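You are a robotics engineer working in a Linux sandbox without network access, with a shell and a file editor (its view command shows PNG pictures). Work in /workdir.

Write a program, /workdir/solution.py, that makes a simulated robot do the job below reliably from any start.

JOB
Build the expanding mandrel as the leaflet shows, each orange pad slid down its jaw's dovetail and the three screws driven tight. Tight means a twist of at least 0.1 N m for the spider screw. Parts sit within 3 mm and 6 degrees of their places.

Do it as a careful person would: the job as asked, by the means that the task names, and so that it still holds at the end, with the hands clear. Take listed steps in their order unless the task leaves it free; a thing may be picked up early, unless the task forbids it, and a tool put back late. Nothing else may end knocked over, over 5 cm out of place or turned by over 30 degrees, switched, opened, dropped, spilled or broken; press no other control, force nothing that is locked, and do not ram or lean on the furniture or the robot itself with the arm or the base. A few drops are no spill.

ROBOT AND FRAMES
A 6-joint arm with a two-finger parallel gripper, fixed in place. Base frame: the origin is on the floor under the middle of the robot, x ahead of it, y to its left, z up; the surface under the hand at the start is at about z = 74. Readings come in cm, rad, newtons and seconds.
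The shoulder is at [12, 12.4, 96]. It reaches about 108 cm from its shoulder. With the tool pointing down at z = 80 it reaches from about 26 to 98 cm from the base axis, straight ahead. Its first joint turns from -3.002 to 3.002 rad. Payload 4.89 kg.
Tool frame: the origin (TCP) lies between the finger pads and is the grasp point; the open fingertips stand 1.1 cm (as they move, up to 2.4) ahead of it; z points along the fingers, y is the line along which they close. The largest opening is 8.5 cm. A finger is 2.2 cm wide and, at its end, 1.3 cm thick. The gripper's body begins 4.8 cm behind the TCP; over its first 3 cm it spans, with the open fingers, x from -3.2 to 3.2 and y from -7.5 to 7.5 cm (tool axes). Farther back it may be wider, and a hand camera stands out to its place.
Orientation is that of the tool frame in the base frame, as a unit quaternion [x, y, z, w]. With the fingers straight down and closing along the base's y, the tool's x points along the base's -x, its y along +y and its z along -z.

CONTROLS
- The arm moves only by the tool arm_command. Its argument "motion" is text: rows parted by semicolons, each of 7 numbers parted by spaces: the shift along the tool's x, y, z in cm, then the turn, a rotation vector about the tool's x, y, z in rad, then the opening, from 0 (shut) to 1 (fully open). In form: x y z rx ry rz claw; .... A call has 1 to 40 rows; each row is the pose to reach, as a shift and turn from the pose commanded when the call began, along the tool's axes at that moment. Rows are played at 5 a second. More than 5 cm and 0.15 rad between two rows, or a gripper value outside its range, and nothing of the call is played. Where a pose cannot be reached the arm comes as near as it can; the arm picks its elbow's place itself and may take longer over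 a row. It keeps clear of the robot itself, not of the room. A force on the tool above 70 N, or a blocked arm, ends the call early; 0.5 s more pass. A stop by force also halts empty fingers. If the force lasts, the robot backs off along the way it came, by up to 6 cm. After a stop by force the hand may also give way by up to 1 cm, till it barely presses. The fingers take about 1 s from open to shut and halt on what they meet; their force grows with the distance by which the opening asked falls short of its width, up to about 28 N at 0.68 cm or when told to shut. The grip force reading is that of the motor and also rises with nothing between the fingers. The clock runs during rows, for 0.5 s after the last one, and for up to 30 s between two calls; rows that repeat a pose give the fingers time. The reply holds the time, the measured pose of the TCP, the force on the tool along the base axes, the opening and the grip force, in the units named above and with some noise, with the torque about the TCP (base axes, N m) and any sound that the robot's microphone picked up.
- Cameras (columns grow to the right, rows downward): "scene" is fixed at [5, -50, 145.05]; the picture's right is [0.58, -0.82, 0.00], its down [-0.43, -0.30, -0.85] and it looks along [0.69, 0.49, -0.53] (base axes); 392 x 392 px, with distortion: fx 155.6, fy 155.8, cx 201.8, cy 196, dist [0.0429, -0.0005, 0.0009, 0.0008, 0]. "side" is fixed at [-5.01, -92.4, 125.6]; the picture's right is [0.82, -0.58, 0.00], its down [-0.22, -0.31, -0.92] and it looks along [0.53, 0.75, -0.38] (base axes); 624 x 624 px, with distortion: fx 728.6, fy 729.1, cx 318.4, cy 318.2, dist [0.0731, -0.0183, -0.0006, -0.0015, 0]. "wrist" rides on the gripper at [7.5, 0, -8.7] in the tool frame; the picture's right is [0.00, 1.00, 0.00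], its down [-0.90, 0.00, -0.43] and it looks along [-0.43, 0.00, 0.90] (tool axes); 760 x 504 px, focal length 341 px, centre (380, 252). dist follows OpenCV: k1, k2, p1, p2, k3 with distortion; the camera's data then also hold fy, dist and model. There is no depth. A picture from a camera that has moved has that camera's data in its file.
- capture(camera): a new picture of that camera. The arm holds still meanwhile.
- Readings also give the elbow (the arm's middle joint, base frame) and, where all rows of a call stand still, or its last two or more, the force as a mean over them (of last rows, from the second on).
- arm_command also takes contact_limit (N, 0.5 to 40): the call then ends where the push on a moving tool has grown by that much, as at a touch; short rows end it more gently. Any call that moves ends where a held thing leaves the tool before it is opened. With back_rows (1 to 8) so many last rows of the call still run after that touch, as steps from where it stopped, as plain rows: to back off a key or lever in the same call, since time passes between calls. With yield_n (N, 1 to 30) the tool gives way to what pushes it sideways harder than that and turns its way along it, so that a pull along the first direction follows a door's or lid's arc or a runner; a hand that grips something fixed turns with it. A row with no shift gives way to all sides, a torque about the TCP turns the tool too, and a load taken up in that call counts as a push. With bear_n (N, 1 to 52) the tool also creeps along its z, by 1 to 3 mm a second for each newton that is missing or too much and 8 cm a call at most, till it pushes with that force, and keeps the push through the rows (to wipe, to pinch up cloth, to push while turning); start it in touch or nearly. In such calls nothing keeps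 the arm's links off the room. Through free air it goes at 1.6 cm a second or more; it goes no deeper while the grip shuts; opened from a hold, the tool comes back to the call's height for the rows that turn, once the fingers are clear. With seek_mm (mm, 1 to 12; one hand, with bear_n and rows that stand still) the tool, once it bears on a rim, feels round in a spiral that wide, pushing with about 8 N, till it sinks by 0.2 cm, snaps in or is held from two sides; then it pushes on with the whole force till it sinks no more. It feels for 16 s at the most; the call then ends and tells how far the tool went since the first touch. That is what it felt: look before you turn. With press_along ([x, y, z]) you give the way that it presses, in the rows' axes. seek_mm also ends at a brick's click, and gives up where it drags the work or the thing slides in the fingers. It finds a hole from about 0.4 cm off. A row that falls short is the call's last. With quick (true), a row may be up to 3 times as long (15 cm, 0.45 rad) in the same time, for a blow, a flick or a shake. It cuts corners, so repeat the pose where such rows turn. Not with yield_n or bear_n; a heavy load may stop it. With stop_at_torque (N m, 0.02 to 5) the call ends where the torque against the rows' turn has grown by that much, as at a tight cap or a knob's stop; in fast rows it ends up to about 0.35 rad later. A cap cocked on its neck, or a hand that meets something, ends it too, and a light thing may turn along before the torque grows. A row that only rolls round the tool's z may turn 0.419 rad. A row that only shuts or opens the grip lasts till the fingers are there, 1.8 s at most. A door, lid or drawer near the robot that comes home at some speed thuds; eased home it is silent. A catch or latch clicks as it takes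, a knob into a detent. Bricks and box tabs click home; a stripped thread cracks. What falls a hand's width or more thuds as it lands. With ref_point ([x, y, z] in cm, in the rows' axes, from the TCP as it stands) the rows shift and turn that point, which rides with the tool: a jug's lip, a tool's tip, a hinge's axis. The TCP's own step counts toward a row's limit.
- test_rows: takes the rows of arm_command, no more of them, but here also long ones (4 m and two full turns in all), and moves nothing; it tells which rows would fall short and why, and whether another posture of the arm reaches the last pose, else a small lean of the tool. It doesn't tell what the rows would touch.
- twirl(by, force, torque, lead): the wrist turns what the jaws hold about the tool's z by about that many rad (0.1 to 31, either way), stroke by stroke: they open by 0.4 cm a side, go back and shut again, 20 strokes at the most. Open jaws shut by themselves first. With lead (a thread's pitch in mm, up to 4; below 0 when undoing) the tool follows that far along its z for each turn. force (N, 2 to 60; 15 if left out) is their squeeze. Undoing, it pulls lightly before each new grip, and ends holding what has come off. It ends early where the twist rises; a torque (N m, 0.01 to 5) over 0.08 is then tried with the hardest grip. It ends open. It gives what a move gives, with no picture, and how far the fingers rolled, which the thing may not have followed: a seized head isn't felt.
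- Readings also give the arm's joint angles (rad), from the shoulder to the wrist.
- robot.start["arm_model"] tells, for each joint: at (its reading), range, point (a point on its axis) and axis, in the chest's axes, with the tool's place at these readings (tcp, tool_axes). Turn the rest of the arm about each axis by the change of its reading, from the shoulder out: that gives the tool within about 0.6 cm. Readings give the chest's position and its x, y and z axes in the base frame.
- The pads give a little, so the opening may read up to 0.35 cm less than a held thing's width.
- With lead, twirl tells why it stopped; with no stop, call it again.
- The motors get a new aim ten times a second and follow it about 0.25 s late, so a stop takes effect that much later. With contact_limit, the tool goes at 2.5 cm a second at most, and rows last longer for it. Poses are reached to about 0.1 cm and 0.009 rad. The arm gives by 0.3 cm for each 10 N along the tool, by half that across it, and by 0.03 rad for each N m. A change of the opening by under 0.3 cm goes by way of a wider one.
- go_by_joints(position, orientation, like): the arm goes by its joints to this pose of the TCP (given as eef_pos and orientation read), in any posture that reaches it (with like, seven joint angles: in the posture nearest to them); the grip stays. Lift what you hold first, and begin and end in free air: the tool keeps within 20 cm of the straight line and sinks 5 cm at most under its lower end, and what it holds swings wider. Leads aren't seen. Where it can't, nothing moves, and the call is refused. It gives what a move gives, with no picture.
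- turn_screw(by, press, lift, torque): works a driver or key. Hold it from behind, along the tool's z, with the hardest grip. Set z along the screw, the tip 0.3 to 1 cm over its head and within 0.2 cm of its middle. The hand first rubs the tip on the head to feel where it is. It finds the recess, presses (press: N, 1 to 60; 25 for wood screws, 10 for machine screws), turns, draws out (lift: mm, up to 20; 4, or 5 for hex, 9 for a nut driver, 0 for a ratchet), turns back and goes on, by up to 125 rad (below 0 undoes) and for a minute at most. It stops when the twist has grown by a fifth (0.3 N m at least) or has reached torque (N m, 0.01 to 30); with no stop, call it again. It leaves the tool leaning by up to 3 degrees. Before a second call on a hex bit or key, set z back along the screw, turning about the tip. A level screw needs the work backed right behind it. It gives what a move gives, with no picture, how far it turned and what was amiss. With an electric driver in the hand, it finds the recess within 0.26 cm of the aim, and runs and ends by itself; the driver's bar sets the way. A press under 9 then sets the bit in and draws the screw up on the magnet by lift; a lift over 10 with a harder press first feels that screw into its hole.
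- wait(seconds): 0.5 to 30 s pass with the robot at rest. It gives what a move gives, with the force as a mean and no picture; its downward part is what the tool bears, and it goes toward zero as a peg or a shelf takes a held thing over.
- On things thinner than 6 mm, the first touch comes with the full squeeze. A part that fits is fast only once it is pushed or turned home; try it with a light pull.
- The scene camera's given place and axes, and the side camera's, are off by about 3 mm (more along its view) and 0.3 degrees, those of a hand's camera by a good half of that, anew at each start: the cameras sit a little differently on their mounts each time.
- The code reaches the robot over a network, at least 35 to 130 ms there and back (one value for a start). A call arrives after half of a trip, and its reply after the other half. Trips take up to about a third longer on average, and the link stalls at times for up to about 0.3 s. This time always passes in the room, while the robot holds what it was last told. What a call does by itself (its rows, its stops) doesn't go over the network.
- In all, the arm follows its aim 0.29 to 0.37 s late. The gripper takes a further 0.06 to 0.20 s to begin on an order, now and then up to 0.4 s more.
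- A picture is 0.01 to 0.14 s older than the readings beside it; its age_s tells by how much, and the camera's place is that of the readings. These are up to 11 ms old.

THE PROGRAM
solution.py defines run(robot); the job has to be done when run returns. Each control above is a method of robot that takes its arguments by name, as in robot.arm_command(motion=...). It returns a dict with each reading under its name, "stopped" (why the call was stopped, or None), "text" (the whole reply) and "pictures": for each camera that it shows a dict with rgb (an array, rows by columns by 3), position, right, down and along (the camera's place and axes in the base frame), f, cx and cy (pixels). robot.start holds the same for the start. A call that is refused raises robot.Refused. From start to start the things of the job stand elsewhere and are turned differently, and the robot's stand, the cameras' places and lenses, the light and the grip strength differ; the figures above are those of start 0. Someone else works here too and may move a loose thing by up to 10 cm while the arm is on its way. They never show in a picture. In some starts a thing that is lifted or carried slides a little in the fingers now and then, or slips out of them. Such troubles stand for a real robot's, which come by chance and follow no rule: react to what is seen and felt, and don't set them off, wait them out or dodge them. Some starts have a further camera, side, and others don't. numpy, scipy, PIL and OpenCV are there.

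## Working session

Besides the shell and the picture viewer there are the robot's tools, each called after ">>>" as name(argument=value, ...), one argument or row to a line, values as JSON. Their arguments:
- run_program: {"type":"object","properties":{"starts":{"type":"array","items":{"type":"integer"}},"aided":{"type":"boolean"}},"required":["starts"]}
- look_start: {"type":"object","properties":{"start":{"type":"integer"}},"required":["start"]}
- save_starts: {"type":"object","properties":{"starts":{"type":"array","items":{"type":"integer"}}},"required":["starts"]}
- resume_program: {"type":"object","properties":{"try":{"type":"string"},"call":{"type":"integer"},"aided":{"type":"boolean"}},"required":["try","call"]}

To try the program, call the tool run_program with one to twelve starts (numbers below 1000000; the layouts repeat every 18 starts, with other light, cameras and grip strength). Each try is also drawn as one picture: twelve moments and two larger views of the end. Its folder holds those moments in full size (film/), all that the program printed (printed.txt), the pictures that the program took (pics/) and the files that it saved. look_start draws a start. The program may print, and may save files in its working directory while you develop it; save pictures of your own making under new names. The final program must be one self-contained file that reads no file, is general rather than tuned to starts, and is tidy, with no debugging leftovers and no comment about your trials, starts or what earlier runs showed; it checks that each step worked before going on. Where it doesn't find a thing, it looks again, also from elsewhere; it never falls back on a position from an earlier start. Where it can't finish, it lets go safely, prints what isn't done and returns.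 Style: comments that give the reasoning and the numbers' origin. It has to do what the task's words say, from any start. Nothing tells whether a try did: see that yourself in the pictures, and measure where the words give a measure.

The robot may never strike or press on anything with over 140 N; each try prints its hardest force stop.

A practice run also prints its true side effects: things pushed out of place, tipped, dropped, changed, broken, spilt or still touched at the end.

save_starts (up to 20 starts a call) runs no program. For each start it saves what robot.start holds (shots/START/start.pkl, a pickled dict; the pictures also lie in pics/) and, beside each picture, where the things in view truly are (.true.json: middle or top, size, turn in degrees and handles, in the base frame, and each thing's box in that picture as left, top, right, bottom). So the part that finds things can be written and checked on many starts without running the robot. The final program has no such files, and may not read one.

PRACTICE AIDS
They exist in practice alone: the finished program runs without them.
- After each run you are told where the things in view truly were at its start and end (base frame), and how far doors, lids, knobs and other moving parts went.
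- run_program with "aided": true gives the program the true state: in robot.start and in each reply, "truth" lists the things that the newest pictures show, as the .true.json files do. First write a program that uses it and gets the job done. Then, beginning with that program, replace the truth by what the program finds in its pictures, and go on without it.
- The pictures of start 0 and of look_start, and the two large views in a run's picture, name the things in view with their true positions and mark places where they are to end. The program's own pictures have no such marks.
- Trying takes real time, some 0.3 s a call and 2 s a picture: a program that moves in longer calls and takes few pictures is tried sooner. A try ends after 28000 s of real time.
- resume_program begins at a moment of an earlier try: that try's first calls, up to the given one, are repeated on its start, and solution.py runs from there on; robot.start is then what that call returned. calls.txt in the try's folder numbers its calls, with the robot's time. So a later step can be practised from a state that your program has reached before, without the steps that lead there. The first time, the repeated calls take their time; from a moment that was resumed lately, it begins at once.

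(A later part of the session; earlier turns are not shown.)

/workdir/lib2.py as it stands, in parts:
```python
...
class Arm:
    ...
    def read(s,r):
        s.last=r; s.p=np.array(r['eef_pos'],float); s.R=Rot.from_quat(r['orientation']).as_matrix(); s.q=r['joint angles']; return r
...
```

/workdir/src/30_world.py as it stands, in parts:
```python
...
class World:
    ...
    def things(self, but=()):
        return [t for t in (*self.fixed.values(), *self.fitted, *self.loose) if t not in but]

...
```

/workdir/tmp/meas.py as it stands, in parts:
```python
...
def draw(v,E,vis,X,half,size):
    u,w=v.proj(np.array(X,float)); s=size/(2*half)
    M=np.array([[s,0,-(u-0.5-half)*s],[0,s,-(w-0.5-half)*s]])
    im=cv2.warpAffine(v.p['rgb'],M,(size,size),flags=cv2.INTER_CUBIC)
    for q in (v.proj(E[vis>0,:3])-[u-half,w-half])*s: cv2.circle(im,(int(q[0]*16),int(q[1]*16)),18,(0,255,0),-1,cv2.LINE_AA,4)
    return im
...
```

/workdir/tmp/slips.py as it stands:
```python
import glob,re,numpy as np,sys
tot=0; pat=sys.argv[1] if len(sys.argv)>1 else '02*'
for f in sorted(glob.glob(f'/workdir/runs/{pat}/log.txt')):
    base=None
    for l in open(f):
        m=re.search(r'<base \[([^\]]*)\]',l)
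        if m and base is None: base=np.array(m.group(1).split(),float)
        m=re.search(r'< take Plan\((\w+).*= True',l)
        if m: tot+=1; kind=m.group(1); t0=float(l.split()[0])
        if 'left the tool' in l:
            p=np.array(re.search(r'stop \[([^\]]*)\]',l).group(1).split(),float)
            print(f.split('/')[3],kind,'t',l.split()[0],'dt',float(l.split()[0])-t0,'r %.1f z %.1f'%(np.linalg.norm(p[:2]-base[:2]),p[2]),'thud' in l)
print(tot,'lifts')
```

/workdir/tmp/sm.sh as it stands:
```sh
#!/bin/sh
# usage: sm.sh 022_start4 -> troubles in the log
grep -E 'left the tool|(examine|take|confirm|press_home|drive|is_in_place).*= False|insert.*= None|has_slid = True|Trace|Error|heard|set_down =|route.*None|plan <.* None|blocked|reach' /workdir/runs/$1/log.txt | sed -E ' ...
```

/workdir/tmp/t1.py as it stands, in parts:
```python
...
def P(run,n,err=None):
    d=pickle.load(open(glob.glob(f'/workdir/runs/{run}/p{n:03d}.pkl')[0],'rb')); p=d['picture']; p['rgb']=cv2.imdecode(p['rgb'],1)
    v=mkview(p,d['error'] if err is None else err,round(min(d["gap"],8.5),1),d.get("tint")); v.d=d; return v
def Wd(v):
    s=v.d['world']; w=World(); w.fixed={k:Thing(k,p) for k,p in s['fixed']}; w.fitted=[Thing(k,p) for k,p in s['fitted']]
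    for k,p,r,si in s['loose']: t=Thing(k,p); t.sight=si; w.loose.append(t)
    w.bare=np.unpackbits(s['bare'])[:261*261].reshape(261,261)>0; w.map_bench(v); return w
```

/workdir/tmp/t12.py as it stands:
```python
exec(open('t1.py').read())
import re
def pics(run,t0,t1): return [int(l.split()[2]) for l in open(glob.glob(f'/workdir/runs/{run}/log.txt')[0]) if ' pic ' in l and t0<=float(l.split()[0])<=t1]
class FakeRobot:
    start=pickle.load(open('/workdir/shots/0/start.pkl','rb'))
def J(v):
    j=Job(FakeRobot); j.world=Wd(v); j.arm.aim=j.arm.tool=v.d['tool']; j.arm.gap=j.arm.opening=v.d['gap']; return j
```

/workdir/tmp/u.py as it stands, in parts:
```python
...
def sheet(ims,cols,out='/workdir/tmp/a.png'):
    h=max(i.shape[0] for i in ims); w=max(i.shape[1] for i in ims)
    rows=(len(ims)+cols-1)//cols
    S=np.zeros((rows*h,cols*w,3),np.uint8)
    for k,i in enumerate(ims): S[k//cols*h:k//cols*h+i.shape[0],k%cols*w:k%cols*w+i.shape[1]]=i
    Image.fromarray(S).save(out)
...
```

>>> run_program(
  starts=[32,28,37,39,40,41,43,44],
  aided=true,
)

```text
start 32: the program ran to its end; ended at 1969 s after 1122 calls; force stops 0; side effects: none; picture: runs/030_start32/film.png
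truly, at the start (base frame, cm): mandrel jaw middle [47.0, 72.2, 76.1], turned -115.0 degrees; orange rubber pad middle [11.1, 70.0, 75.7], turned 132.0 degrees; mandrel jaw middle [48.7, 94.0, 76.1], turned -98.0 degrees; orange rubber pad middle [2.4, 69.2, 75.7], turned -101.0 degrees; mandrel jaw middle [43.9, 77.8, 76.1], turned 17.0 degrees; orange rubber pad middle [-2.6, 63.9, 75.7], turned -66.0 degrees; mandrel jaw middle [18.4, 78.1, 76.1], turned -128.0 degrees; orange rubber pad middle [-11.4, 68.6, 75.7], turned -11.0 degrees; mandrel jaw middle [54.9, 68.2, 76.1], turned -71.0 degrees; orange rubber pad middle [15.2, 66.3, 75.7], turned 62.0 degrees; mandrel jaw middle [61.5, 59.9, 76.1], turned 168.0 degrees; orange rubber pad middle [-6.3, 73.3, 75.7], turned -91.0 degrees; green return spring middle [18.2, 57.1, 74.9], turned -52.0 degrees; white spreader cone middle [12.8, 85.6, 76.0], turned -19.0 degrees; blue retaining spider middle [-11.7, 93.0, 74.9], turned -29.0 degrees; spider screw middle [-4.3, 83.1, 74.9], turned -132.0 degrees
truly, at the end (base frame, cm): mandrel jaw middle [32.3, 64.4, 78.5], turned -60.0 degrees; orange rubber pad middle [11.1, 70.0, 75.7], turned 132.0 degrees; mandrel jaw middle [48.7, 94.0, 76.1], turned -98.0 degrees; orange rubber pad middle [2.4, 69.2, 75.7], turned -101.0 degrees; mandrel jaw middle [35.8, 70.0, 78.7], turned 0.0 degrees; orange rubber pad middle [-2.6, 63.9, 75.7], turned -66.0 degrees; mandrel jaw middle [23.2, 70.1, 78.7], turned 180.0 degrees; orange rubber pad middle [-11.4, 68.6, 75.7], turned -11.0 degrees; mandrel jaw middle [50.1, 63.8, 76.1], turned -60.0 degrees; orange rubber pad middle [15.2, 66.3, 75.7], turned 62.0 degrees; mandrel jaw middle [26.3, 64.5, 78.7], turned -120.0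 degrees; orange rubber pad middle [-6.3, 73.3, 75.7], turned -91.0 degrees; green return spring middle [29.5, 70.0, 77.5], turned -53.0 degrees; white spreader cone middle [12.8, 85.6, 76.0], turned -19.0 degrees; blue retaining spider middle [-11.7, 93.0, 74.9], turned -29.0 degrees; spider screw middle [-4.3, 83.1, 74.9], turned -132.0 degrees
Stopped: a jaw would not go into its place
Not done: 3 jaw(s) not fitted, 6 pad(s) not fitted, 1 cone(s) not fitted, 1 spider(s) not fitted, 3 screw(s) not fitted, 3 screw(s) not tight

start 28: the program ran to its end; ended at 1341 s after 549 calls; force stops 0; side effects: none; picture: runs/030_start28/film.png
truly, at the start (base frame, cm): mandrel jaw middle [34.6, -64.8, 76.1], turned 118.0 degrees; orange rubber pad middle [32.2, -24.2, 75.7], turned 156.0 degrees; mandrel jaw middle [37.3, -56.8, 76.1], turned 82.0 degrees; orange rubber pad middle [40.4, -5.0, 75.7], turned -79.0 degrees; mandrel jaw middle [65.6, -54.5, 76.1], turned -152.0 degrees; orange rubber pad middle [46.5, 1.2, 75.7], turned -81.0 degrees; mandrel jaw middle [51.1, -40.7, 76.1], turned 171.0 degrees; orange rubber pad middle [50.0, -20.2, 75.7], turned 43.0 degrees; mandrel jaw middle [42.6, -47.5, 76.1], turned 177.0 degrees; orange rubber pad middle [34.1, -12.8, 75.7], turned 120.0 degrees; mandrel jaw middle [46.3, -63.2, 76.1], turned -157.0 degrees; orange rubber pad middle [55.9, -22.7, 75.7], turned -46.0 degrees; green return spring middle [61.3, -5.3, 74.9], turned 134.0 degrees; white spreader cone middle [53.8, -11.0, 76.0], turned -90.0 degrees; blue retaining spider middle [67.0, 8.4, 74.9], turned 130.0 degrees; spider screw middle [60.9, -40.5, 74.9], turned 168.0 degrees
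truly, at the end (base frame, cm): mandrel jaw middle [41.8, -23.0, 78.7], turned 90.0 degrees; orange rubber pad middle [32.2, -24.2, 75.7], turned 156.0 degrees; mandrel jaw middle [36.2, -32.8, 78.7], turned -150.0 degrees; orange rubber pad middle [40.4, -5.0, 75.7], turned -79.0 degrees; mandrel jaw middle [47.4, -26.3, 78.7], turned 30.0 degrees; orange rubber pad middle [46.5, 1.2, 75.7], turned -81.0 degrees; mandrel jaw middle [41.8, -35.9, 78.7], turned -90.0 degrees; orange rubber pad middle [50.0, -20.2, 75.7], turned 43.0 degrees; mandrel jaw middle [38.3, -36.9, 78.7], turned -60.0 degrees; orange rubber pad middle [34.1, -12.8, 75.7], turned 120.0 degrees; mandrel jaw middle [36.3, -26.3, 78.7], turned 150.0 degrees; orange rubber pad middle [55.9, -22.7, 75.7], turned -46.0 degrees; green return spring middle [41.8, -29.6, 77.5], turned 97.0 degrees; white spreader cone middle [53.8, -11.0, 76.0], turned -90.0 degrees; blue retaining spider middle [67.0, 8.4, 74.9], turned 130.0 degrees; spider screw middle [60.9, -40.5, 74.9], turned 168.0 degrees
Stopped: a jaw is not to be found
Not done: 1 jaw(s) not fitted, 6 pad(s) not fitted, 1 cone(s) not fitted, 1 spider(s) not fitted, 3 screw(s) not fitted, 3 screw(s) not tight

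start 37: the program ran to its end; ended at 1749 s after 807 calls; force stops 0; side effects: none; picture: runs/030_start37/film.png
truly, at the start (base frame, cm): mandrel jaw middle [73.1, 17.1, 76.1], turned -112.0 degrees; orange rubber pad middle [47.5, 17.9, 75.7], turned -44.0 degrees; mandrel jaw middle [81.4, 22.7, 76.1], turned -134.0 degrees; orange rubber pad middle [38.0, 29.5, 75.7], turned 158.0 degrees; mandrel jaw middle [92.3, -9.0, 76.1], turned 126.0 degrees; orange rubber pad middle [40.0, 41.6, 75.7], turned -107.0 degrees; mandrel jaw middle [70.7, 4.0, 76.1], turned -53.0 degrees; orange rubber pad middle [41.4, 52.7, 75.7], turned -149.0 degrees; mandrel jaw middle [80.5, -0.1, 76.1], turned -158.0 degrees; orange rubber pad middle [64.4, 39.9, 75.7], turned -5.0 degrees; mandrel jaw middle [56.6, 5.3, 76.1], turned -23.0 degrees; orange rubber pad middle [27.0, 45.0, 75.7], turned 49.0 degrees; green return spring middle [47.5, 29.5, 74.9], turned -77.0 degrees; white spreader cone middle [51.4, 41.7, 76.0], turned -55.0 degrees; blue retaining spider middle [57.5, 60.7, 74.9], turned 89.0 degrees; spider screw middle [75.8, -4.3, 74.9], turned 88.0 degrees
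truly, at the end (base frame, cm): mandrel jaw middle [65.0, 14.2, 78.7], turned -45.0 degrees; orange rubber pad middle [58.1, 10.0, 79.1], turned -105.0 degrees; mandrel jaw middle [66.5, 20.4, 78.7], turned 16.0 degrees; orange rubber pad middle [54.2, 25.0, 79.1], turned 135.0 degrees; mandrel jaw middle [55.9, 23.3, 78.7], turned 135.0 degrees; orange rubber pad middle [51.7, 16.4, 79.1], turned -164.0 degrees; mandrel jaw middle [54.2, 17.1, 78.7], turned -165.0 degrees; orange rubber pad middle [62.7, 27.5, 79.1], turned 75.0 degrees; mandrel jaw middle [58.7, 12.4, 78.7], turned -105.0 degrees; orange rubber pad middle [66.8, 12.5, 79.1], turned -45.0 degrees; mandrel jaw middle [62.1, 25.0, 78.7], turned 75.0 degrees; orange rubber pad middle [68.9, 21.1, 79.1], turned 15.0 degrees; green return spring middle [60.4, 18.7, 77.5], turned -90.0 degrees; white spreader cone middle [60.4, 18.7, 80.4], turned -70.0 degrees; blue retaining spider middle [62.1, 18.3, 83.4], turned 75.0 degrees; spider screw middle [67.2, 16.9, 82.6], turned -125.0 degrees
The mandrel is built and its screws are tight.

start 39: the program ran to its end; ended at 2400 s after 1077 calls; force stops 0; side effects: mandrel tools power is still touched; picture: runs/030_start39/film.png
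truly, at the start (base frame, cm): mandrel jaw middle [87.4, 2.2, 76.1], turned 161.0 degrees; orange rubber pad middle [60.8, 41.0, 75.7], turned -12.0 degrees; mandrel jaw middle [70.8, 12.2, 76.1], turned -171.0 degrees; orange rubber pad middle [40.8, 38.5, 75.7], turned 172.0 degrees; mandrel jaw middle [72.5, 27.2, 76.1], turned -176.0 degrees; orange rubber pad middle [47.2, 31.3, 75.7], turned -156.0 degrees; mandrel jaw middle [62.9, 11.7, 76.1], turned 123.0 degrees; orange rubber pad middle [49.6, 38.9, 75.7], turned -42.0 degrees; mandrel jaw middle [56.9, 14.9, 76.1], turned 109.0 degrees; orange rubber pad middle [45.4, 52.6, 75.7], turned 14.0 degrees; mandrel jaw middle [83.3, 12.1, 76.1], turned -40.0 degrees; orange rubber pad middle [55.3, 41.4, 75.7], turned -169.0 degrees; green return spring middle [56.5, 66.0, 74.9], turned 146.0 degrees; white spreader cone middle [59.4, 52.8, 76.0], turned -44.0 degrees; blue retaining spider middle [33.5, 58.3, 74.9], turned 172.0 degrees; spider screw middle [49.9, 26.0, 74.9], turned 52.0 degrees
truly, at the end (base frame, cm): mandrel jaw middle [66.6, 30.3, 78.7], turned 15.0 degrees; orange rubber pad middle [66.9, 22.4, 79.1], turned -45.0 degrees; mandrel jaw middle [58.8, 22.4, 78.7], turned -105.0 degrees; orange rubber pad middle [62.8, 37.4, 79.1], turned 75.0 degrees; mandrel jaw middle [65.0, 24.1, 78.7], turned -45.0 degrees; orange rubber pad middle [51.9, 26.3, 79.1], turned -165.0 degrees; mandrel jaw middle [55.9, 33.3, 78.7], turned 135.0 degrees; orange rubber pad middle [54.1, 35.1, 79.1], turned 135.0 degrees; mandrel jaw middle [54.2, 27.0, 78.7], turned -165.0 degrees; orange rubber pad middle [69.0, 30.9, 79.1], turned 15.0 degrees; mandrel jaw middle [62.1, 34.9, 78.7], turned 75.0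 degrees; orange rubber pad middle [58.1, 19.9, 79.1], turned -105.0 degrees; green return spring middle [60.3, 28.7, 77.5], turned 135.0 degrees; white spreader cone middle [60.5, 28.7, 80.4], turned -55.0 degrees; blue retaining spider middle [62.2, 28.2, 83.4], turned 75.0 degrees; spider screw middle [55.5, 23.7, 82.6], turned -28.0 degrees
)
    ~~~~~~~~~^^^^^^^^^^^^^^^^^^^^^^^^^^^^^^^^^^^^
  File "solution.py", line 1016, in slide
    if not self.play(poses + poses[-1:], **({'contact_limit': force} if force else {})):
           ~~~~~~~~~^^^^^^^^^^^^^^^^^^^^^^^^^^^^^^^^^^^^^^^^^^^^^^^^^^^^^^^^^^^^^^^^^^^
  File "solution.py", line 2000, in _pi
    return _p2(self, poses, **o)
  File "solution.py", line 1935, in _p
    if self.reply['t'] - self.robot.start['t'] > _LIMIT: raise RuntimeError('dev time limit')
                                                         ^^^^^^^^^^^^^^^^^^^^^^^^^^^^^^^^^^^^
RuntimeError: dev time limit

start 40: the program ran to its end; ended at 683 s after 245 calls; force stops 0; side effects: none; picture: runs/030_start40/film.png
truly, at the start (base frame, cm): mandrel jaw middle [81.6, 0.2, 76.1], turned -44.0 degrees; orange rubber pad middle [62.5, 5.7, 75.7], turned 167.0 degrees; mandrel jaw middle [89.2, -3.7, 76.1], turned 73.0 degrees; orange rubber pad middle [30.5, 34.6, 75.7], turned -122.0 degrees; mandrel jaw middle [69.8, 4.5, 76.1], turned -98.0 degrees; orange rubber pad middle [41.7, 22.9, 75.7], turned 95.0 degrees; mandrel jaw middle [75.2, 17.4, 76.1], turned 54.0 degrees; orange rubber pad middle [63.6, 42.3, 75.7], turned 5.0 degrees; mandrel jaw middle [75.0, 3.4, 76.1], turned -111.0 degrees; orange rubber pad middle [31.6, 43.3, 75.7], turned -153.0 degrees; mandrel jaw middle [78.5, -11.5, 76.1], turned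 24.0 degrees; orange rubber pad middle [56.6, 52.3, 75.7], turned 173.0 degrees; green return spring middle [50.7, 29.1, 74.9], turned 91.0 degrees; white spreader cone middle [51.6, 40.1, 76.0], turned -59.0 degrees; blue retaining spider middle [45.1, 56.2, 74.9], turned 175.0 degrees; spider screw middle [53.5, 9.4, 74.9], turned 121.0 degrees
truly, at the end (base frame, cm): mandrel jaw middle [81.6, 0.2, 76.1], turned -44.0 degrees; orange rubber pad middle [62.5, 5.7, 75.7], turned 167.0 degrees; mandrel jaw middle [89.2, -3.7, 76.1], turned 73.0 degrees; orange rubber pad middle [30.5, 34.6, 75.7], turned -122.0 degrees; mandrel jaw middle [69.8, 4.5, 76.1], turned -98.0 degrees; orange rubber pad middle [41.7, 22.9, 75.7], turned 95.0 degrees; mandrel jaw middle [75.2, 17.4, 76.1], turned 54.0 degrees; orange rubber pad middle [63.6, 42.3, 75.7], turned 5.0 degrees; mandrel jaw middle [75.0, 3.4, 76.1], turned -111.0 degrees; orange rubber pad middle [31.6, 43.3, 75.7], turned -153.0 degrees; mandrel jaw middle [78.5, -11.5, 76.1], turned 24.0 degrees; orange rubber pad middle [56.6, 52.3, 75.7], turned 173.0 degrees; green return spring middle [59.5, 20.7, 77.5], turned 93.0 degrees; white spreader cone middle [51.6, 40.1, 76.0], turned -59.0 degrees; blue retaining spider middle [45.1, 56.2, 74.9], turned 175.0 degrees; spider screw middle [53.5, 9.4, 74.9], turned 121.0 degrees
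Stopped: a spring is not to be found
Not done: 1 spring(s) not fitted, 6 jaw(s) not fitted, 6 pad(s) not fitted, 1 cone(s) not fitted, 1 spider(s) not fitted, 3 screw(s) not fitted, 3 screw(s) not tight

start 41: the program ran to its end; ended at 931 s after 385 calls; force stops 0; side effects: none; picture: runs/030_start41/film.png
truly, at the start (base frame, cm): mandrel jaw middle [93.7, 18.5, 76.1], turned 109.0 degrees; orange rubber pad middle [31.8, 47.6, 75.7], turned -177.0 degrees; mandrel jaw middle [74.1, 31.7, 76.1], turned -157.0 degrees; orange rubber pad middle [45.6, 42.1, 75.7], turned 28.0 degrees; mandrel jaw middle [64.2, 13.5, 76.1], turned -43.0 degrees; orange rubber pad middle [25.7, 63.5, 75.7], turned -74.0 degrees; mandrel jaw middle [94.3, 6.9, 76.1], turned -158.0 degrees; orange rubber pad middle [60.3, 20.8, 75.7], turned 23.0 degrees; mandrel jaw middle [80.3, -2.3, 76.1], turned 108.0 degrees; orange rubber pad middle [46.7, 35.1, 75.7], turned -78.0 degrees; mandrel jaw middle [83.8, 14.7, 76.1], turned -26.0 degrees; orange rubber pad middle [55.2, 69.0, 75.7], turned -41.0 degrees; green return spring middle [70.8, 16.6, 74.9], turned -142.0 degrees; white spreader cone middle [56.3, 55.3, 76.0], turned -23.0 degrees; blue retaining spider middle [41.4, 75.2, 74.9], turned 95.0 degrees; spider screw middle [36.3, 51.7, 74.9], turned -60.0 degrees
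truly, at the end (base frame, cm): mandrel jaw middle [66.5, 35.3, 78.7], turned 15.0 degrees; orange rubber pad middle [31.8, 47.6, 75.7], turned -177.0 degrees; mandrel jaw middle [65.0, 29.1, 78.7], turned -45.0 degrees; orange rubber pad middle [45.6, 42.1, 75.7], turned 28.0 degrees; mandrel jaw middle [58.8, 27.5, 78.7], turned -105.0 degrees; orange rubber pad middle [25.7, 63.5, 75.7], turned -74.0 degrees; mandrel jaw middle [55.9, 38.3, 78.7], turned 135.0 degrees; orange rubber pad middle [60.3, 20.8, 75.7], turned 23.0 degrees; mandrel jaw middle [62.6, 34.9, 79.3], turned 20.0 degrees; orange rubber pad middle [46.7, 35.1, 75.7], turned -78.0 degrees; mandrel jaw middle [54.3, 32.1, 78.7], turned -165.0 degrees; orange rubber pad middle [55.2, 69.0, 75.7], turned -41.0 degrees; green return spring middle [60.3, 33.7, 77.5], turned -125.0 degrees; white spreader cone middle [56.3, 55.3, 76.0], turned -23.0 degrees; blue retaining spider middle [41.4, 75.2, 74.9], turned 95.0 degrees; spider screw middle [36.3, 51.7, 74.9], turned -60.0 degrees
Stopped: a jaw is not to be found
Not done: 1 jaw(s) not fitted, 6 pad(s) not fitted, 1 cone(s) not fitted, 1 spider(s) not fitted, 3 screw(s) not fitted, 3 screw(s) not tight

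start 43: the program ran to its end; ended at 1714 s after 728 calls; force stops 0; side effects: none; picture: runs/030_start43/film.png
truly, at the start (base frame, cm): mandrel jaw middle [99.2, 3.1, 76.1], turned -99.0 degrees; orange rubber pad middle [67.4, 5.7, 75.7], turned -25.0 degrees; mandrel jaw middle [100.4, -5.5, 76.1], turned -26.0 degrees; orange rubber pad middle [54.0, 25.9, 75.7], turned -71.0 degrees; mandrel jaw middle [82.3, -5.9, 76.1], turned 72.0 degrees; orange rubber pad middle [52.5, 33.2, 75.7], turned 53.0 degrees; mandrel jaw middle [95.9, 22.8, 76.1], turned -75.0 degrees; orange rubber pad middle [53.7, 20.3, 75.7], turned 1.0 degrees; mandrel jaw middle [84.9, 20.9, 76.1], turned 180.0 degrees; orange rubber pad middle [34.9, 43.7, 75.7], turned -27.0 degrees; mandrel jaw middle [76.7, 2.7, 76.1], turned 115.0 degrees; orange rubber pad middle [55.1, 47.9, 75.7], turned -9.0 degrees; green return spring middle [44.9, 34.1, 74.9], turned -28.0 degrees; white spreader cone middle [72.7, 44.2, 76.0], turned 1.0 degrees; blue retaining spider middle [43.9, 56.5, 74.9], turned -98.0 degrees; spider screw middle [76.2, 28.2, 74.4], turned -74.0 degrees
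truly, at the end (base frame, cm): mandrel jaw middle [75.0, 14.1, 78.7], turned -45.0 degrees; orange rubber pad middle [76.6, 12.3, 79.1], turned -46.0 degrees; mandrel jaw middle [68.8, 12.4, 78.7], turned -105.0 degrees; orange rubber pad middle [61.9, 16.3, 79.1], turned -164.0 degrees; mandrel jaw middle [72.1, 24.8, 78.7], turned 75.0 degrees; orange rubber pad middle [72.8, 27.2, 79.1], turned 75.0 degrees; mandrel jaw middle [76.7, 20.3, 78.7], turned 15.0 degrees; orange rubber pad middle [64.0, 24.9, 79.1], turned 135.0 degrees; mandrel jaw middle [64.2, 17.0, 78.7], turned -165.0 degrees; orange rubber pad middle [68.1, 10.0, 79.1], turned -105.0 degrees; mandrel jaw middle [65.8, 23.2, 78.7], turned 135.0 degrees; orange rubber pad middle [79.1, 20.9, 79.1], turned 15.0 degrees; green return spring middle [70.4, 18.6, 77.5], turned -66.0 degrees; white spreader cone middle [70.4, 18.6, 80.4], turned -15.0 degrees; blue retaining spider middle [70.0, 20.4, 83.4], turned -165.0 degrees; spider screw middle [65.5, 13.7, 82.6], turned -169.0 degrees
The mandrel is built and its screws are tight.

start 44: the program ran to its end; ended at 1341 s after 581 calls; force stops 0; side effects: mandrel pad3 on the floor; picture: runs/030_start44/film.png
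truly, at the start (base frame, cm): mandrel jaw middle [74.6, 4.2, 76.1], turned -82.0 degrees; orange rubber pad middle [55.1, 18.0, 75.7], turned -104.0 degrees; mandrel jaw middle [81.9, 0.1, 76.1], turned 32.0 degrees; orange rubber pad middle [36.8, 50.0, 75.7], turned 25.0 degrees; mandrel jaw middle [92.8, 11.2, 76.1], turned -130.0 degrees; orange rubber pad middle [45.1, 36.3, 75.7], turned -107.0 degrees; mandrel jaw middle [73.9, 26.8, 76.1], turned 146.0 degrees; orange rubber pad middle [35.8, 36.7, 75.7], turned -19.0 degrees; mandrel jaw middle [68.0, 13.9, 76.1], turned 14.0 degrees; orange rubber pad middle [44.7, 45.1, 75.7], turned 42.0 degrees; mandrel jaw middle [61.3, 12.9, 76.1], turned -75.0 degrees; orange rubber pad middle [33.8, 60.8, 75.7], turned 6.0 degrees; green return spring middle [74.4, 15.3, 74.9], turned -16.0 degrees; white spreader cone middle [56.5, 48.3, 76.0], turned -35.0 degrees; blue retaining spider middle [51.7, 65.7, 74.9], turned -96.0 degrees; spider screw middle [65.3, 42.8, 74.9], turned -99.0 degrees
truly, at the end (base frame, cm): mandrel jaw middle [65.0, 24.1, 78.7], turned -45.0 degrees; orange rubber pad middle [58.1, 20.0, 79.1], turned -105.0 degrees; mandrel jaw middle [54.2, 27.0, 78.7], turned -165.0 degrees; orange rubber pad middle [62.7, 37.3, 79.1], turned 75.0 degrees; mandrel jaw middle [66.6, 30.3, 78.7], turned 15.0 degrees; orange rubber pad middle [51.7, 26.3, 79.1], turned -165.0 degrees; mandrel jaw middle [55.9, 33.2, 78.7], turned 135.0 degrees; orange rubber pad middle [74.3, 16.4, 1.0], turned -7.0 degrees; mandrel jaw middle [62.0, 34.9, 78.7], turned 75.0 degrees; orange rubber pad middle [54.1, 35.0, 79.1], turned 134.0 degrees; mandrel jaw middle [58.8, 22.4, 78.7], turned -106.0 degrees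; orange rubber pad middle [66.7, 22.3, 79.1], turned -45.0 degrees; green return spring middle [60.3, 28.7, 77.5], turned 10.0 degrees; white spreader cone middle [56.5, 48.3, 76.0], turned -35.0 degrees; blue retaining spider middle [51.7, 65.7, 74.9], turned -96.0 degrees; spider screw middle [65.3, 42.8, 74.9], turned -99.0 degrees
Stopped: a pad is not to be found
Not done: 1 pad(s) not fitted, 1 cone(s) not fitted, 1 spider(s) not fitted, 3 screw(s) not fitted, 3 screw(s) not tight
```

```bash
cd /workdir; python3 tmp/slips.py '030*'; sh tmp/sm.sh 030_start32 120 | uniq -f1 | head -40; echo; sh tmp/sm.sh 030_start39 120 | uniq -f1 | tail -22
```

```text
030_start28 spring t 131 dt 4.0 r 23.9 z 86.6 False
030_start28 jaw t 258 dt 6.0 r 6.0 z 86.5 False
030_start32 jaw t 262 dt 7.0 r 6.3 z 86.5 False
030_start32 jaw t 634 dt 3.0 r 21.2 z 85.4 False
030_start32 jaw t 813 dt 5.0 r 6.4 z 86.4 False
030_start32 jaw t 914 dt 2.0 r 26.3 z 83.4 False
030_start32 jaw t 944 dt 3.0 r 18.4 z 83.0 False
030_start32 jaw t 967 dt 5.0 r 11.4 z 89.0 False
030_start32 jaw t 1011 dt 4.0 r 18.8 z 88.9 False
030_start37 jaw t 271 dt 6.0 r 6.3 z 89.0 False
030_start37 jaw t 294 dt 5.0 r 8.2 z 92.0 False
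030_start37 jaw t 316 dt 5.0 r 6.2 z 89.2 True
030_start37 jaw t 485 dt 2.0 r 24.7 z 81.5 False
030_start37 jaw t 577 dt 7.0 r 21.7 z 85.9 False
030_start37 screw t 1350 dt 5.0 r 15.6 z 87.2 False
030_start39 jaw t 526 dt 5.0 r 9.5 z 89.0 False
030_start39 jaw t 554 dt 5.0 r 21.3 z 94.8 False
030_start39 jaw t 728 dt 3.0 r 28.0 z 85.3 False
030_start39 screw t 1459 dt 5.0 r 21.2 z 92.1 False
030_start39 screw t 1489 dt 6.0 r 4.0 z 92.0 False
030_start40 spring t 89 dt 2.0 r 14.1 z 83.2 False
030_start40 spring t 114 dt 6.0 r 0.2 z 89.5 False
030_start41 jaw t 296 dt 4.0 r 36.7 z 89.8 False
030_start41 jaw t 318 dt 7.0 r 6.3 z 92.1 False
030_start41 jaw t 349 dt 4.0 r 41.9 z 98.1 False
030_start43 jaw t 369 dt 5.0 r 21.7 z 94.8 False
030_start43 jaw t 394 dt 4.0 r 25.4 z 84.5 False
030_start43 jaw t 432 dt 7.0 r 1.7 z 90.5 False
030_start43 jaw t 576 dt 5.0 r 6.8 z 89.0 False
030_start43 jaw t 836 dt 5.0 r 18.0 z 97.8 False
030_start44 jaw t 173 dt 4.0 r 6.2 z 86.4 False
030_start44 pad t 463 dt 5.0 r 15.6 z 84.6 False
030_start44 pad t 576 dt 6.0 r 16.4 z 92.1 False
030_start44 pad t 649 dt 7.0 r 8.6 z 88.0 False
156 lifts
 262 stop [32.7 64.64 86.49] INJECTED left the tool jaw
 319 < insert [32.71 64.53 76.6 ] = None
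 332 < set_down = <jaw [50. 64. 74.] y-60.0 r0 s0>
 390 < insert [32.71 64.53 76.6 ] = None
 404 < set_down = <jaw [50. 64. 74.] y-60.0 r0 s0>
 455 < insert [32.71 64.53 76.6 ] = None
 470 < set_down = <jaw [50. 64. 74.] y-60.0 r0 s0>
 526 < insert [32.71 64.53 76.6 ] = None
 543 < set_down = <jaw [50. 64. 74.] y-60.0 r0 s0>
 598 < insert [32.71 64.53 76.6 ] = None
 613 < set_down = <jaw [50. 64. 74.] y-60.0 r0 s0>
 634 stop [49.85 64.17 85.41] INJECTED left the tool jaw
 643 plan <jaw [48.63 93.97 74. ] y-98.3 r0 s14> None 0.4s
 707 < insert [32.71 64.53 76.6 ] = None
 721 < set_down = <jaw [43. 60. 74.] y-60.0 r0 s0>
 776 < insert [32.71 64.53 76.6 ] = None
 791 < set_down = <jaw [43. 60. 74.] y-60.0 r0 s0>
 813 stop [32.68 64.59 86.41] goal [32.64 64.66 86.45] [-1.1, 0.2, 0.6] gap 0.03 the held thing left the tool 
 871 < insert [32.71 64.53 76.6 ] = None
 885 < set_down = <jaw [55. 63. 74.] y-60.0 r0 s0>
 914 stop [54.95 63.32 83.43] goal [55. 63.27 85.35] [0.1, 0.0, 0.6] gap 0.0 the held thing left the tool 
 944 stop [46.3 62.58 82.98] INJECTED left the tool jaw
 967 stop [39.78 65.14 88.99] INJECTED left the tool jaw
 1011 stop [47.45 64.5 88.94] INJECTED left the tool jaw
 1062 < set_down = <jaw [ 7. 62. 74.] y-90.0 r0 s0>
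 1168 < insert [32.71 64.53 76.6 ] = None
 1182 < set_down = <jaw [50. 64. 74.] y-60.0 r0 s0>
 1236 < insert [32.71 64.53 76.6 ] = None
 1253 < set_down = <jaw [50. 64. 74.] y-60.0 r0 s0>
 1312 < insert [32.71 64.53 76.6 ] = None
 1327 < set_down = <jaw [50. 64. 74.] y-60.0 r0 s0>
 1382 < insert [32.71 64.53 76.6 ] = None
 1397 < set_down = <jaw [50. 64. 74.] y-60.0 r0 s0>
 1454 < insert [32.71 64.53 76.6 ] = None
 1470 < set_down = <jaw [50. 64. 74.] y-60.0 r0 s0>
 1526 < insert [32.71 64.53 76.6 ] = None
 1541 < set_down = <jaw [50. 64. 74.] y-60.0 r0 s0>
 1597 < insert [32.71 64.53 76.6 ] = None
 1612 < set_down = <jaw [50. 64. 74.] y-60.0 r0 s0>
 1668 < insert [32.71 64.53 76.6 ] = None

 526 stop [63.11 19.56 88.98] INJECTED left the tool jaw
 554 stop [79.07 18.22 94.82] INJECTED left the tool jaw
 728 stop [83.22 12.3 85.27] INJECTED left the tool jaw
 792 plan <pad [60.82 40.94 74. ] y-11.7 r0 s14> None 1.6s
 849 plan <pad [55.42 41.4 74. ] y-169.4 r0 s15> None 1.2s
 1022 plan <pad [60.88 40.91 74. ] y-11.7 r0 s15> None 1.1s
 1054 < set_down = <pad [45. 44. 74.] y0.0 r0 s0>
 1116 plan <pad [55.36 41.39 74. ] y-169.5 r0 s15> None 0.7s
 1145 < set_down = <pad [45. 44. 74.] y-150.0 r0 s0>
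 1372 plan <screw [88.7 30.97 74. ] y-2.9 r0 s14> None 4.6s
 1381 plan <screw [88.68 30.98 74. ] y12.2 r0 s14> None 6.7s
 1429 < set_down = <screw [75. 8. 74.] y0.0 r0 s0>
 1459 stop [73.58 12.03 92.08] INJECTED left the tool screw
 1489 stop [61.26 32.66 91.95] INJECTED left the tool screw
 2040 < drive = False
 2400 Traceback (most recent call last):
 if self.reply['t'] - self.robot.start['t'] > _LIMIT: raise RuntimeError('dev time limit')
RuntimeError: dev time limit
```

```bash
cd /workdir; awk '$1>1560' runs/030_start39/log.txt | sed -E 's/ +/ /g; s/stopped in row.*//' | cut -c1-140 | awk '/drive|find_recess|take|drove|insert|confirm/ {print; n=0; next} {if (n++<7) print}' | head -90
```

```text
 1571 < take Plan(screw cost0.6 open2.4 pitch0.0) = True
 1586 stop [57.99 37.16 85.06] goal [58.01 37.24 84.29] [-0.4, 0.2, -0.5] gap 1.08 
 1586 < insert [58.7 35.45 82.3 ] = 0.37
 1594 pic 138 [58.5 36.14 95.01] [-1.2 -0. ]
 1594 fit confirm <screw [58.33 35.29 82.3 ] y-71.2 r0 s0> moved [-0.37 -0.16 0. ] 11.2deg sup 0.71
 1598 pic 139 [59.42 35.65 94.92] [-2.78 -0. ]
 1598 fit confirm <screw [58.73 35.7 82.3 ] y-33.9 r0 s0> moved [0.03 0.25 0. ] 26.1deg sup 0.59
 1598 < confirm <screw [58.73 35.7 82.3 ] y-33.9 r0 s0> = True
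 1598 < try_part = True
 1598 plan <driver [85.98 24.41 74.5 ] y45.3 r0 s0> Plan(driver cost0.0 open5.5 pitch0.0) 0.1s
 1610 < take Plan(driver cost0.0 open5.5 pitch0.0) = True
 1610 > drive [55.56 23.74 83.1 ]
 1630 stop [ 55.57 23.71 103.27] goal [ 55.56 23.73 102.13] [0.7, 0.3, -2.7] gap 4.22 
 1643 stop [ 55.83 23.73 103.25] goal [ 55.74 23.73 102.13] [1.2, 0.7, -2.6] gap 4.22 
 1657 stop [ 55.54 23.89 103.11] goal [ 55.56 23.91 102.13] [-0.1, -1.2, -2.0] gap 4.22 
 1657 < find_recess [ 55.56 23.73 102.33] = True
 1662 drove [ 55.59 23.98 102.29] [0.1, -0.6, -3.2] [-0.06, -0.08, 0.02] 
 1662 < drive = True
 1662 > drive [67.27 26.88 83.1 ]
 1679 stop [ 67.21 26.89 103.03] goal [ 67.27 26.87 102.13] [0.7, -0.2, -2.8] gap 4.22 
 1679 < find_recess [ 67.27 26.87 102.33] = True
 1684 drove [ 67.22 26.89 102.23] [0.7, 0.3, -1.4] [0.07, -0.18, 0.02] 
 1684 < drive = True
 1684 > drive [58.7 35.45 83.1 ]
 1714 < find_recess [ 58.69 35.44 102.33] = True
 1722 drove [ 58.88 35.57 101.89] [0.3, -3.3, 12.2] [-0.75, -0.08, 0.06] None []
 1730 drove [ 58.8 35.55 100.32] [-0.9, 1.2, 9.2] [0.18, -0.02, 0.0] None []
 2040 < find_recess [ 58.69 35.44 102.33] = False
 2040 < drive = False
 2067 < insert [85.98 24.41 74.5 ] = -0.08
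 2073 plan <driver [85.98 24.41 74.5 ] y45.3 r0 s0> Plan(driver cost0.0 open5.5 pitch0.0) 0.1s
 2083 < take Plan(driver cost0.0 open5.5 pitch0.0) = True
 2083 > drive [58.7 35.45 83.1 ]
 2147 stop [ 58.5 35.35 102.28] goal [ 58.5 35.44 102.18] [-0.5, -0.4, -2.9] gap 4.19 
 2163 stop [ 58.6 35.23 102.3 ] goal [ 58.69 35.25 102.18] [0.3, 0.7, -2.5] gap 4.19 
 2211 < find_recess [ 58.69 35.44 102.38] = True
 2219 drove [ 58.85 35.83 100.49] [-1.0, 0.3, 12.3] [0.07, 0.35, 0.01] None []
 2227 drove [ 58.91 35.87 100.49] [0.8, -0.4, 12.6] [-0.05, 0.03, 0.0] None []
 2240 stop [ 58.82 35.32 102.29] goal [ 58.69 35.44 102.18] [0.4, -0.2, -2.5] gap 4.19 
 2256 stop [ 58.79 35.47 102.27] goal [ 58.87 35.44 102.18] [-0.2, -0.1, -3.2] gap 4.19 
 2266 stop [ 58.59 35.57 102.27] goal [ 58.69 35.62 102.18] [0.0, 0.9, -1.9] gap 4.19 
 2282 stop [ 58.35 35.52 102.28] goal [ 58.5 35.44 102.18] [-0.1, 0.4, -3.3] gap 4.19 
 2306 stop [ 58.63 35.46 102.28] goal [ 58.69 35.44 102.18] [-0.3, 0.0, -3.0] gap 4.19 
 2317 stop [ 58.94 35.4 102.27] goal [ 59.01 35.44 102.18] [-0.3, 0.2, -3.2] gap 4.19 
 2339 stop [ 58.46 35.61 102.29] goal [ 58.52 35.72 102.18] [0.8, -0.8, -2.4] gap 4.19 
 self.persist(self.use_driver, lambda: not self.slack and 'driver' in self.world.fixed,
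 ~~~~~~~~~~~~^^^^^^^^^^^^^^^^^^^^^^^^^^^^^^^^^^^^^^^^^^^^^^^^^^^^^^^^^^^^^^^^^^^^^^^^^^
 ^^^^^^^^^^^^^^^^^^^^^^^^^^^^^^^^^^^^^^^^^^^^^^^^^^^^^^^^^^^^^^^^^^
 File "solution.py", line 1772, in persist
 step()
 ~~~~^^
 File "solution.py", line 1862, in use_driver
 if self.drive(place):
 ~~~~~~~~~~^^^^^^^
 File "solution.py", line 1917, in g
 try: r = f(self, *a, **k)
 ~^^^^^^^^^^^^^^^
 File "solution.py", line 1837, in drive
 if goal is None or not self.find_recess(goal):
 ~~~~~~~~~~~~~~~~^^^^^^
 File "solution.py", line 1917, in g
 try: r = f(self, *a, **k)
 ~^^^^^^^^^^^^^^^
 File "solution.py", line 1824, in find_recess
 arm.slide(shifted(aim, -0.2 * UP), 0.08, 2.0)
 ~~~~~~~~~^^^^^^^^^^^^^^^^^^^^^^^^^^^^^^^^^^^^
 File "solution.py", line 1016, in slide
 if not self.play(poses + poses[-1:], **({'contact_limit': force} if force else {})):
 ~~~~~~~~~^^^^^^^^^^^^^^^^^^^^^^^^^^^^^^^^^^^^^^^^^^^^^^^^^^^^^^^^^^^^^^^^^^^
 File "solution.py", line 2000, in _pi
 return _p2(self, poses, **o)
```

```bash
cd /workdir; awk '$1>1489 && $1<1600' runs/030_start39/log.txt | sed -E 's/ +/ /g; s/stopped in row.*//' | grep -vE ' pic | see [0-9.]+s *$' | cut -c1-150; echo; for r in runs/02[258]_*/log.txt runs/030*/log.txt; do grep -A3 -E 'insert \[.* 82.3 *\]' $r | grep -E 'insert|fit confirm' | sed -E 's/.*insert.*= /h/; s/.*moved \[ *([-0-9.]+) +([-0-9.]+).*sup/(\1,\2)/' | tr '\n' ' '; done | fold -w 200; cd tmp; cat > t34.py <<'EOF'
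exec(open('t12.py').read())
ims=[]
for n in (136,137,138,139,140):
    try: v=P('030_start39',n)
    except Exception: continue
    w=Wd(v); X=np.array([58.7,35.45,83.5]) if n>137 else [t for t in w.loose if t.kind=='screw'][0].middle
    ims.append(draw(v,[t for t in w.things() if t.kind=='screw'],X,3,300))
sheet(ims,5)
EOF
python3 t34.py
```

```text
 1491 < recover = None
 1491 > try_part screw
 1491 > search_bench . .
 1533 see 0.8s +<screw [82.91 9.31 74.27] y31.3 r1 s8>
 1533 < search_bench = None
 1552 < examine <screw [83.01 9.46 74.27] y25.0 r1 s10> = True
 1552 plan <screw [83.01 9.46 74.27] y25.0 r1 s10> Plan(screw cost0.6 open2.4 pitch0.0) 0.8s
 1557 fit is_in_place <screw [83.04 9.41 74.27] y27.3 r1 s0> moved [ 0.03 -0.06 0. ] 2.4deg sup 0.58
 1557 < is_in_place <screw [83.01 9.46 74.27] y25.0 r1 s10> = True
 1571 < take Plan(screw cost0.6 open2.4 pitch0.0) = True
 1586 stop [57.99 37.16 85.06] goal [58.01 37.24 84.29] [-0.4, 0.2, -0.5] gap 1.08 
 1586 < insert [58.7 35.45 82.3 ] = 0.37
 1594 fit confirm <screw [58.33 35.29 82.3 ] y-71.2 r0 s0> moved [-0.37 -0.16 0. ] 11.2deg sup 0.71
 1598 fit confirm <screw [58.73 35.7 82.3 ] y-33.9 r0 s0> moved [0.03 0.25 0. ] 26.1deg sup 0.59
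 1598 < confirm <screw [58.73 35.7 82.3 ] y-33.9 r0 s0> = True
 1598 < try_part = True
 1598 plan <driver [85.98 24.41 74.5 ] y45.3 r0 s0> Plan(driver cost0.0 open5.5 pitch0.0) 0.1s

h-0.28 (-0.01,-0.02) 0.87 h0.04 (-0.09,0.01) 0.72 h0.11 (-0.09,-0.06) 0.88 h0.04 (0.06,0.08) 0.58 h0.08 (-0.,0.02) 0.82 h0.02 (-0.01,0.04) 0.76 h-0.00 (-0.07,-0.03) 0.90 h-0.01 (-0.06,-0.02) 0.88 h0.1
7 (-0.02,-0.02) 0.85 h0.01 (-0.02,-0.01) 0.78 h0.02 (0.04,0.04) 0.63 h0.08 (0.08,0.03) 0.69 h0.04 (-0.11,0.04) 0.88 h0.16 (-0.07,-0.07) 0.89 h0.02 (-0.02,-0.01) 0.68 h-0.01 (0.16,-0.02) 0.57 h-0.09 (0
.19,-0.01) 0.69 h0.13 (0.,0.01) 0.55 h-0.01 (-0.05,0.) 0.68 h0.08 (-0.02,-0.01) 0.72 h0.08 (-0.,-0.02) 0.75 h-0.00 (-0.06,-0.03) 0.78 h-0.01 (0.12,-0.) 0.79 h0.07 (-0.,-0.01) 0.65 h0.00 (0.08,0.) 0.67
 h-0.01 (0.23,-0.) 0.62 h0.04 (0.04,0.07) 0.89 h0.01 (0.03,0.01) 0.86 h0.05 (0.01,-0.04) 0.88 h-0.11 (0.14,0.02) 0.73 h0.05 (-0.01,-0.03) 0.92 h0.05 (-0.05,0.06) 0.77 h0.10 (-0.03,-0.) 0.86 h0.05 (-0.
05,0.01) 0.76 h0.01 (-0.03,-0.01) 0.70 h0.00 (-0.06,-0.01) 0.80 h0.04 (0.19,-0.06) 0.83 h0.02 (-0.09,-0.03) 0.83 h0.00 (0.02,0.01) 0.75 h0.15 (0.23,0.05) 0.64 h0.23 (-0.,0.06) 0.69 h0.03 (-0.01,0.23) 
0.60 h0.05 (-0.08,0.14) 0.61 h0.10 (-0.08,-0.08) 0.79 h0.21 (-0.09,-0.01) 0.77 h0.06 (0.01,-0.) 0.87 h0.01 (0.02,0.03) 0.90 h0.02 (0.04,0.03) 0.67 h0.15 (-0.05,0.01) 0.82 h-0.03 (-0.05,0.01) 0.78 h0.1
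2 (0.09,0.01) 0.68 h0.03 (0.02,-0.05) 0.58 h0.21 (-0.04,0.03) 0.75 h0.00 (0.15,0.1) 0.58 h0.04 (0.16,0.06) 0.86 h0.04 (0.03,0.04) 0.85 h0.03 (0.02,0.05) 0.81 h0.25 (0.,-0.03) 0.84 h0.01 (-0.05,-0.04) 
0.79 h0.06 (-0.02,-0.03) 0.87 h0.37 (-0.37,-0.16) 0.71 h-0.05 (-0.12,-0.06) 0.70 h0.03 (-0.03,0.06) 0.64 h0.01 (0.,0.06) 0.59 
```

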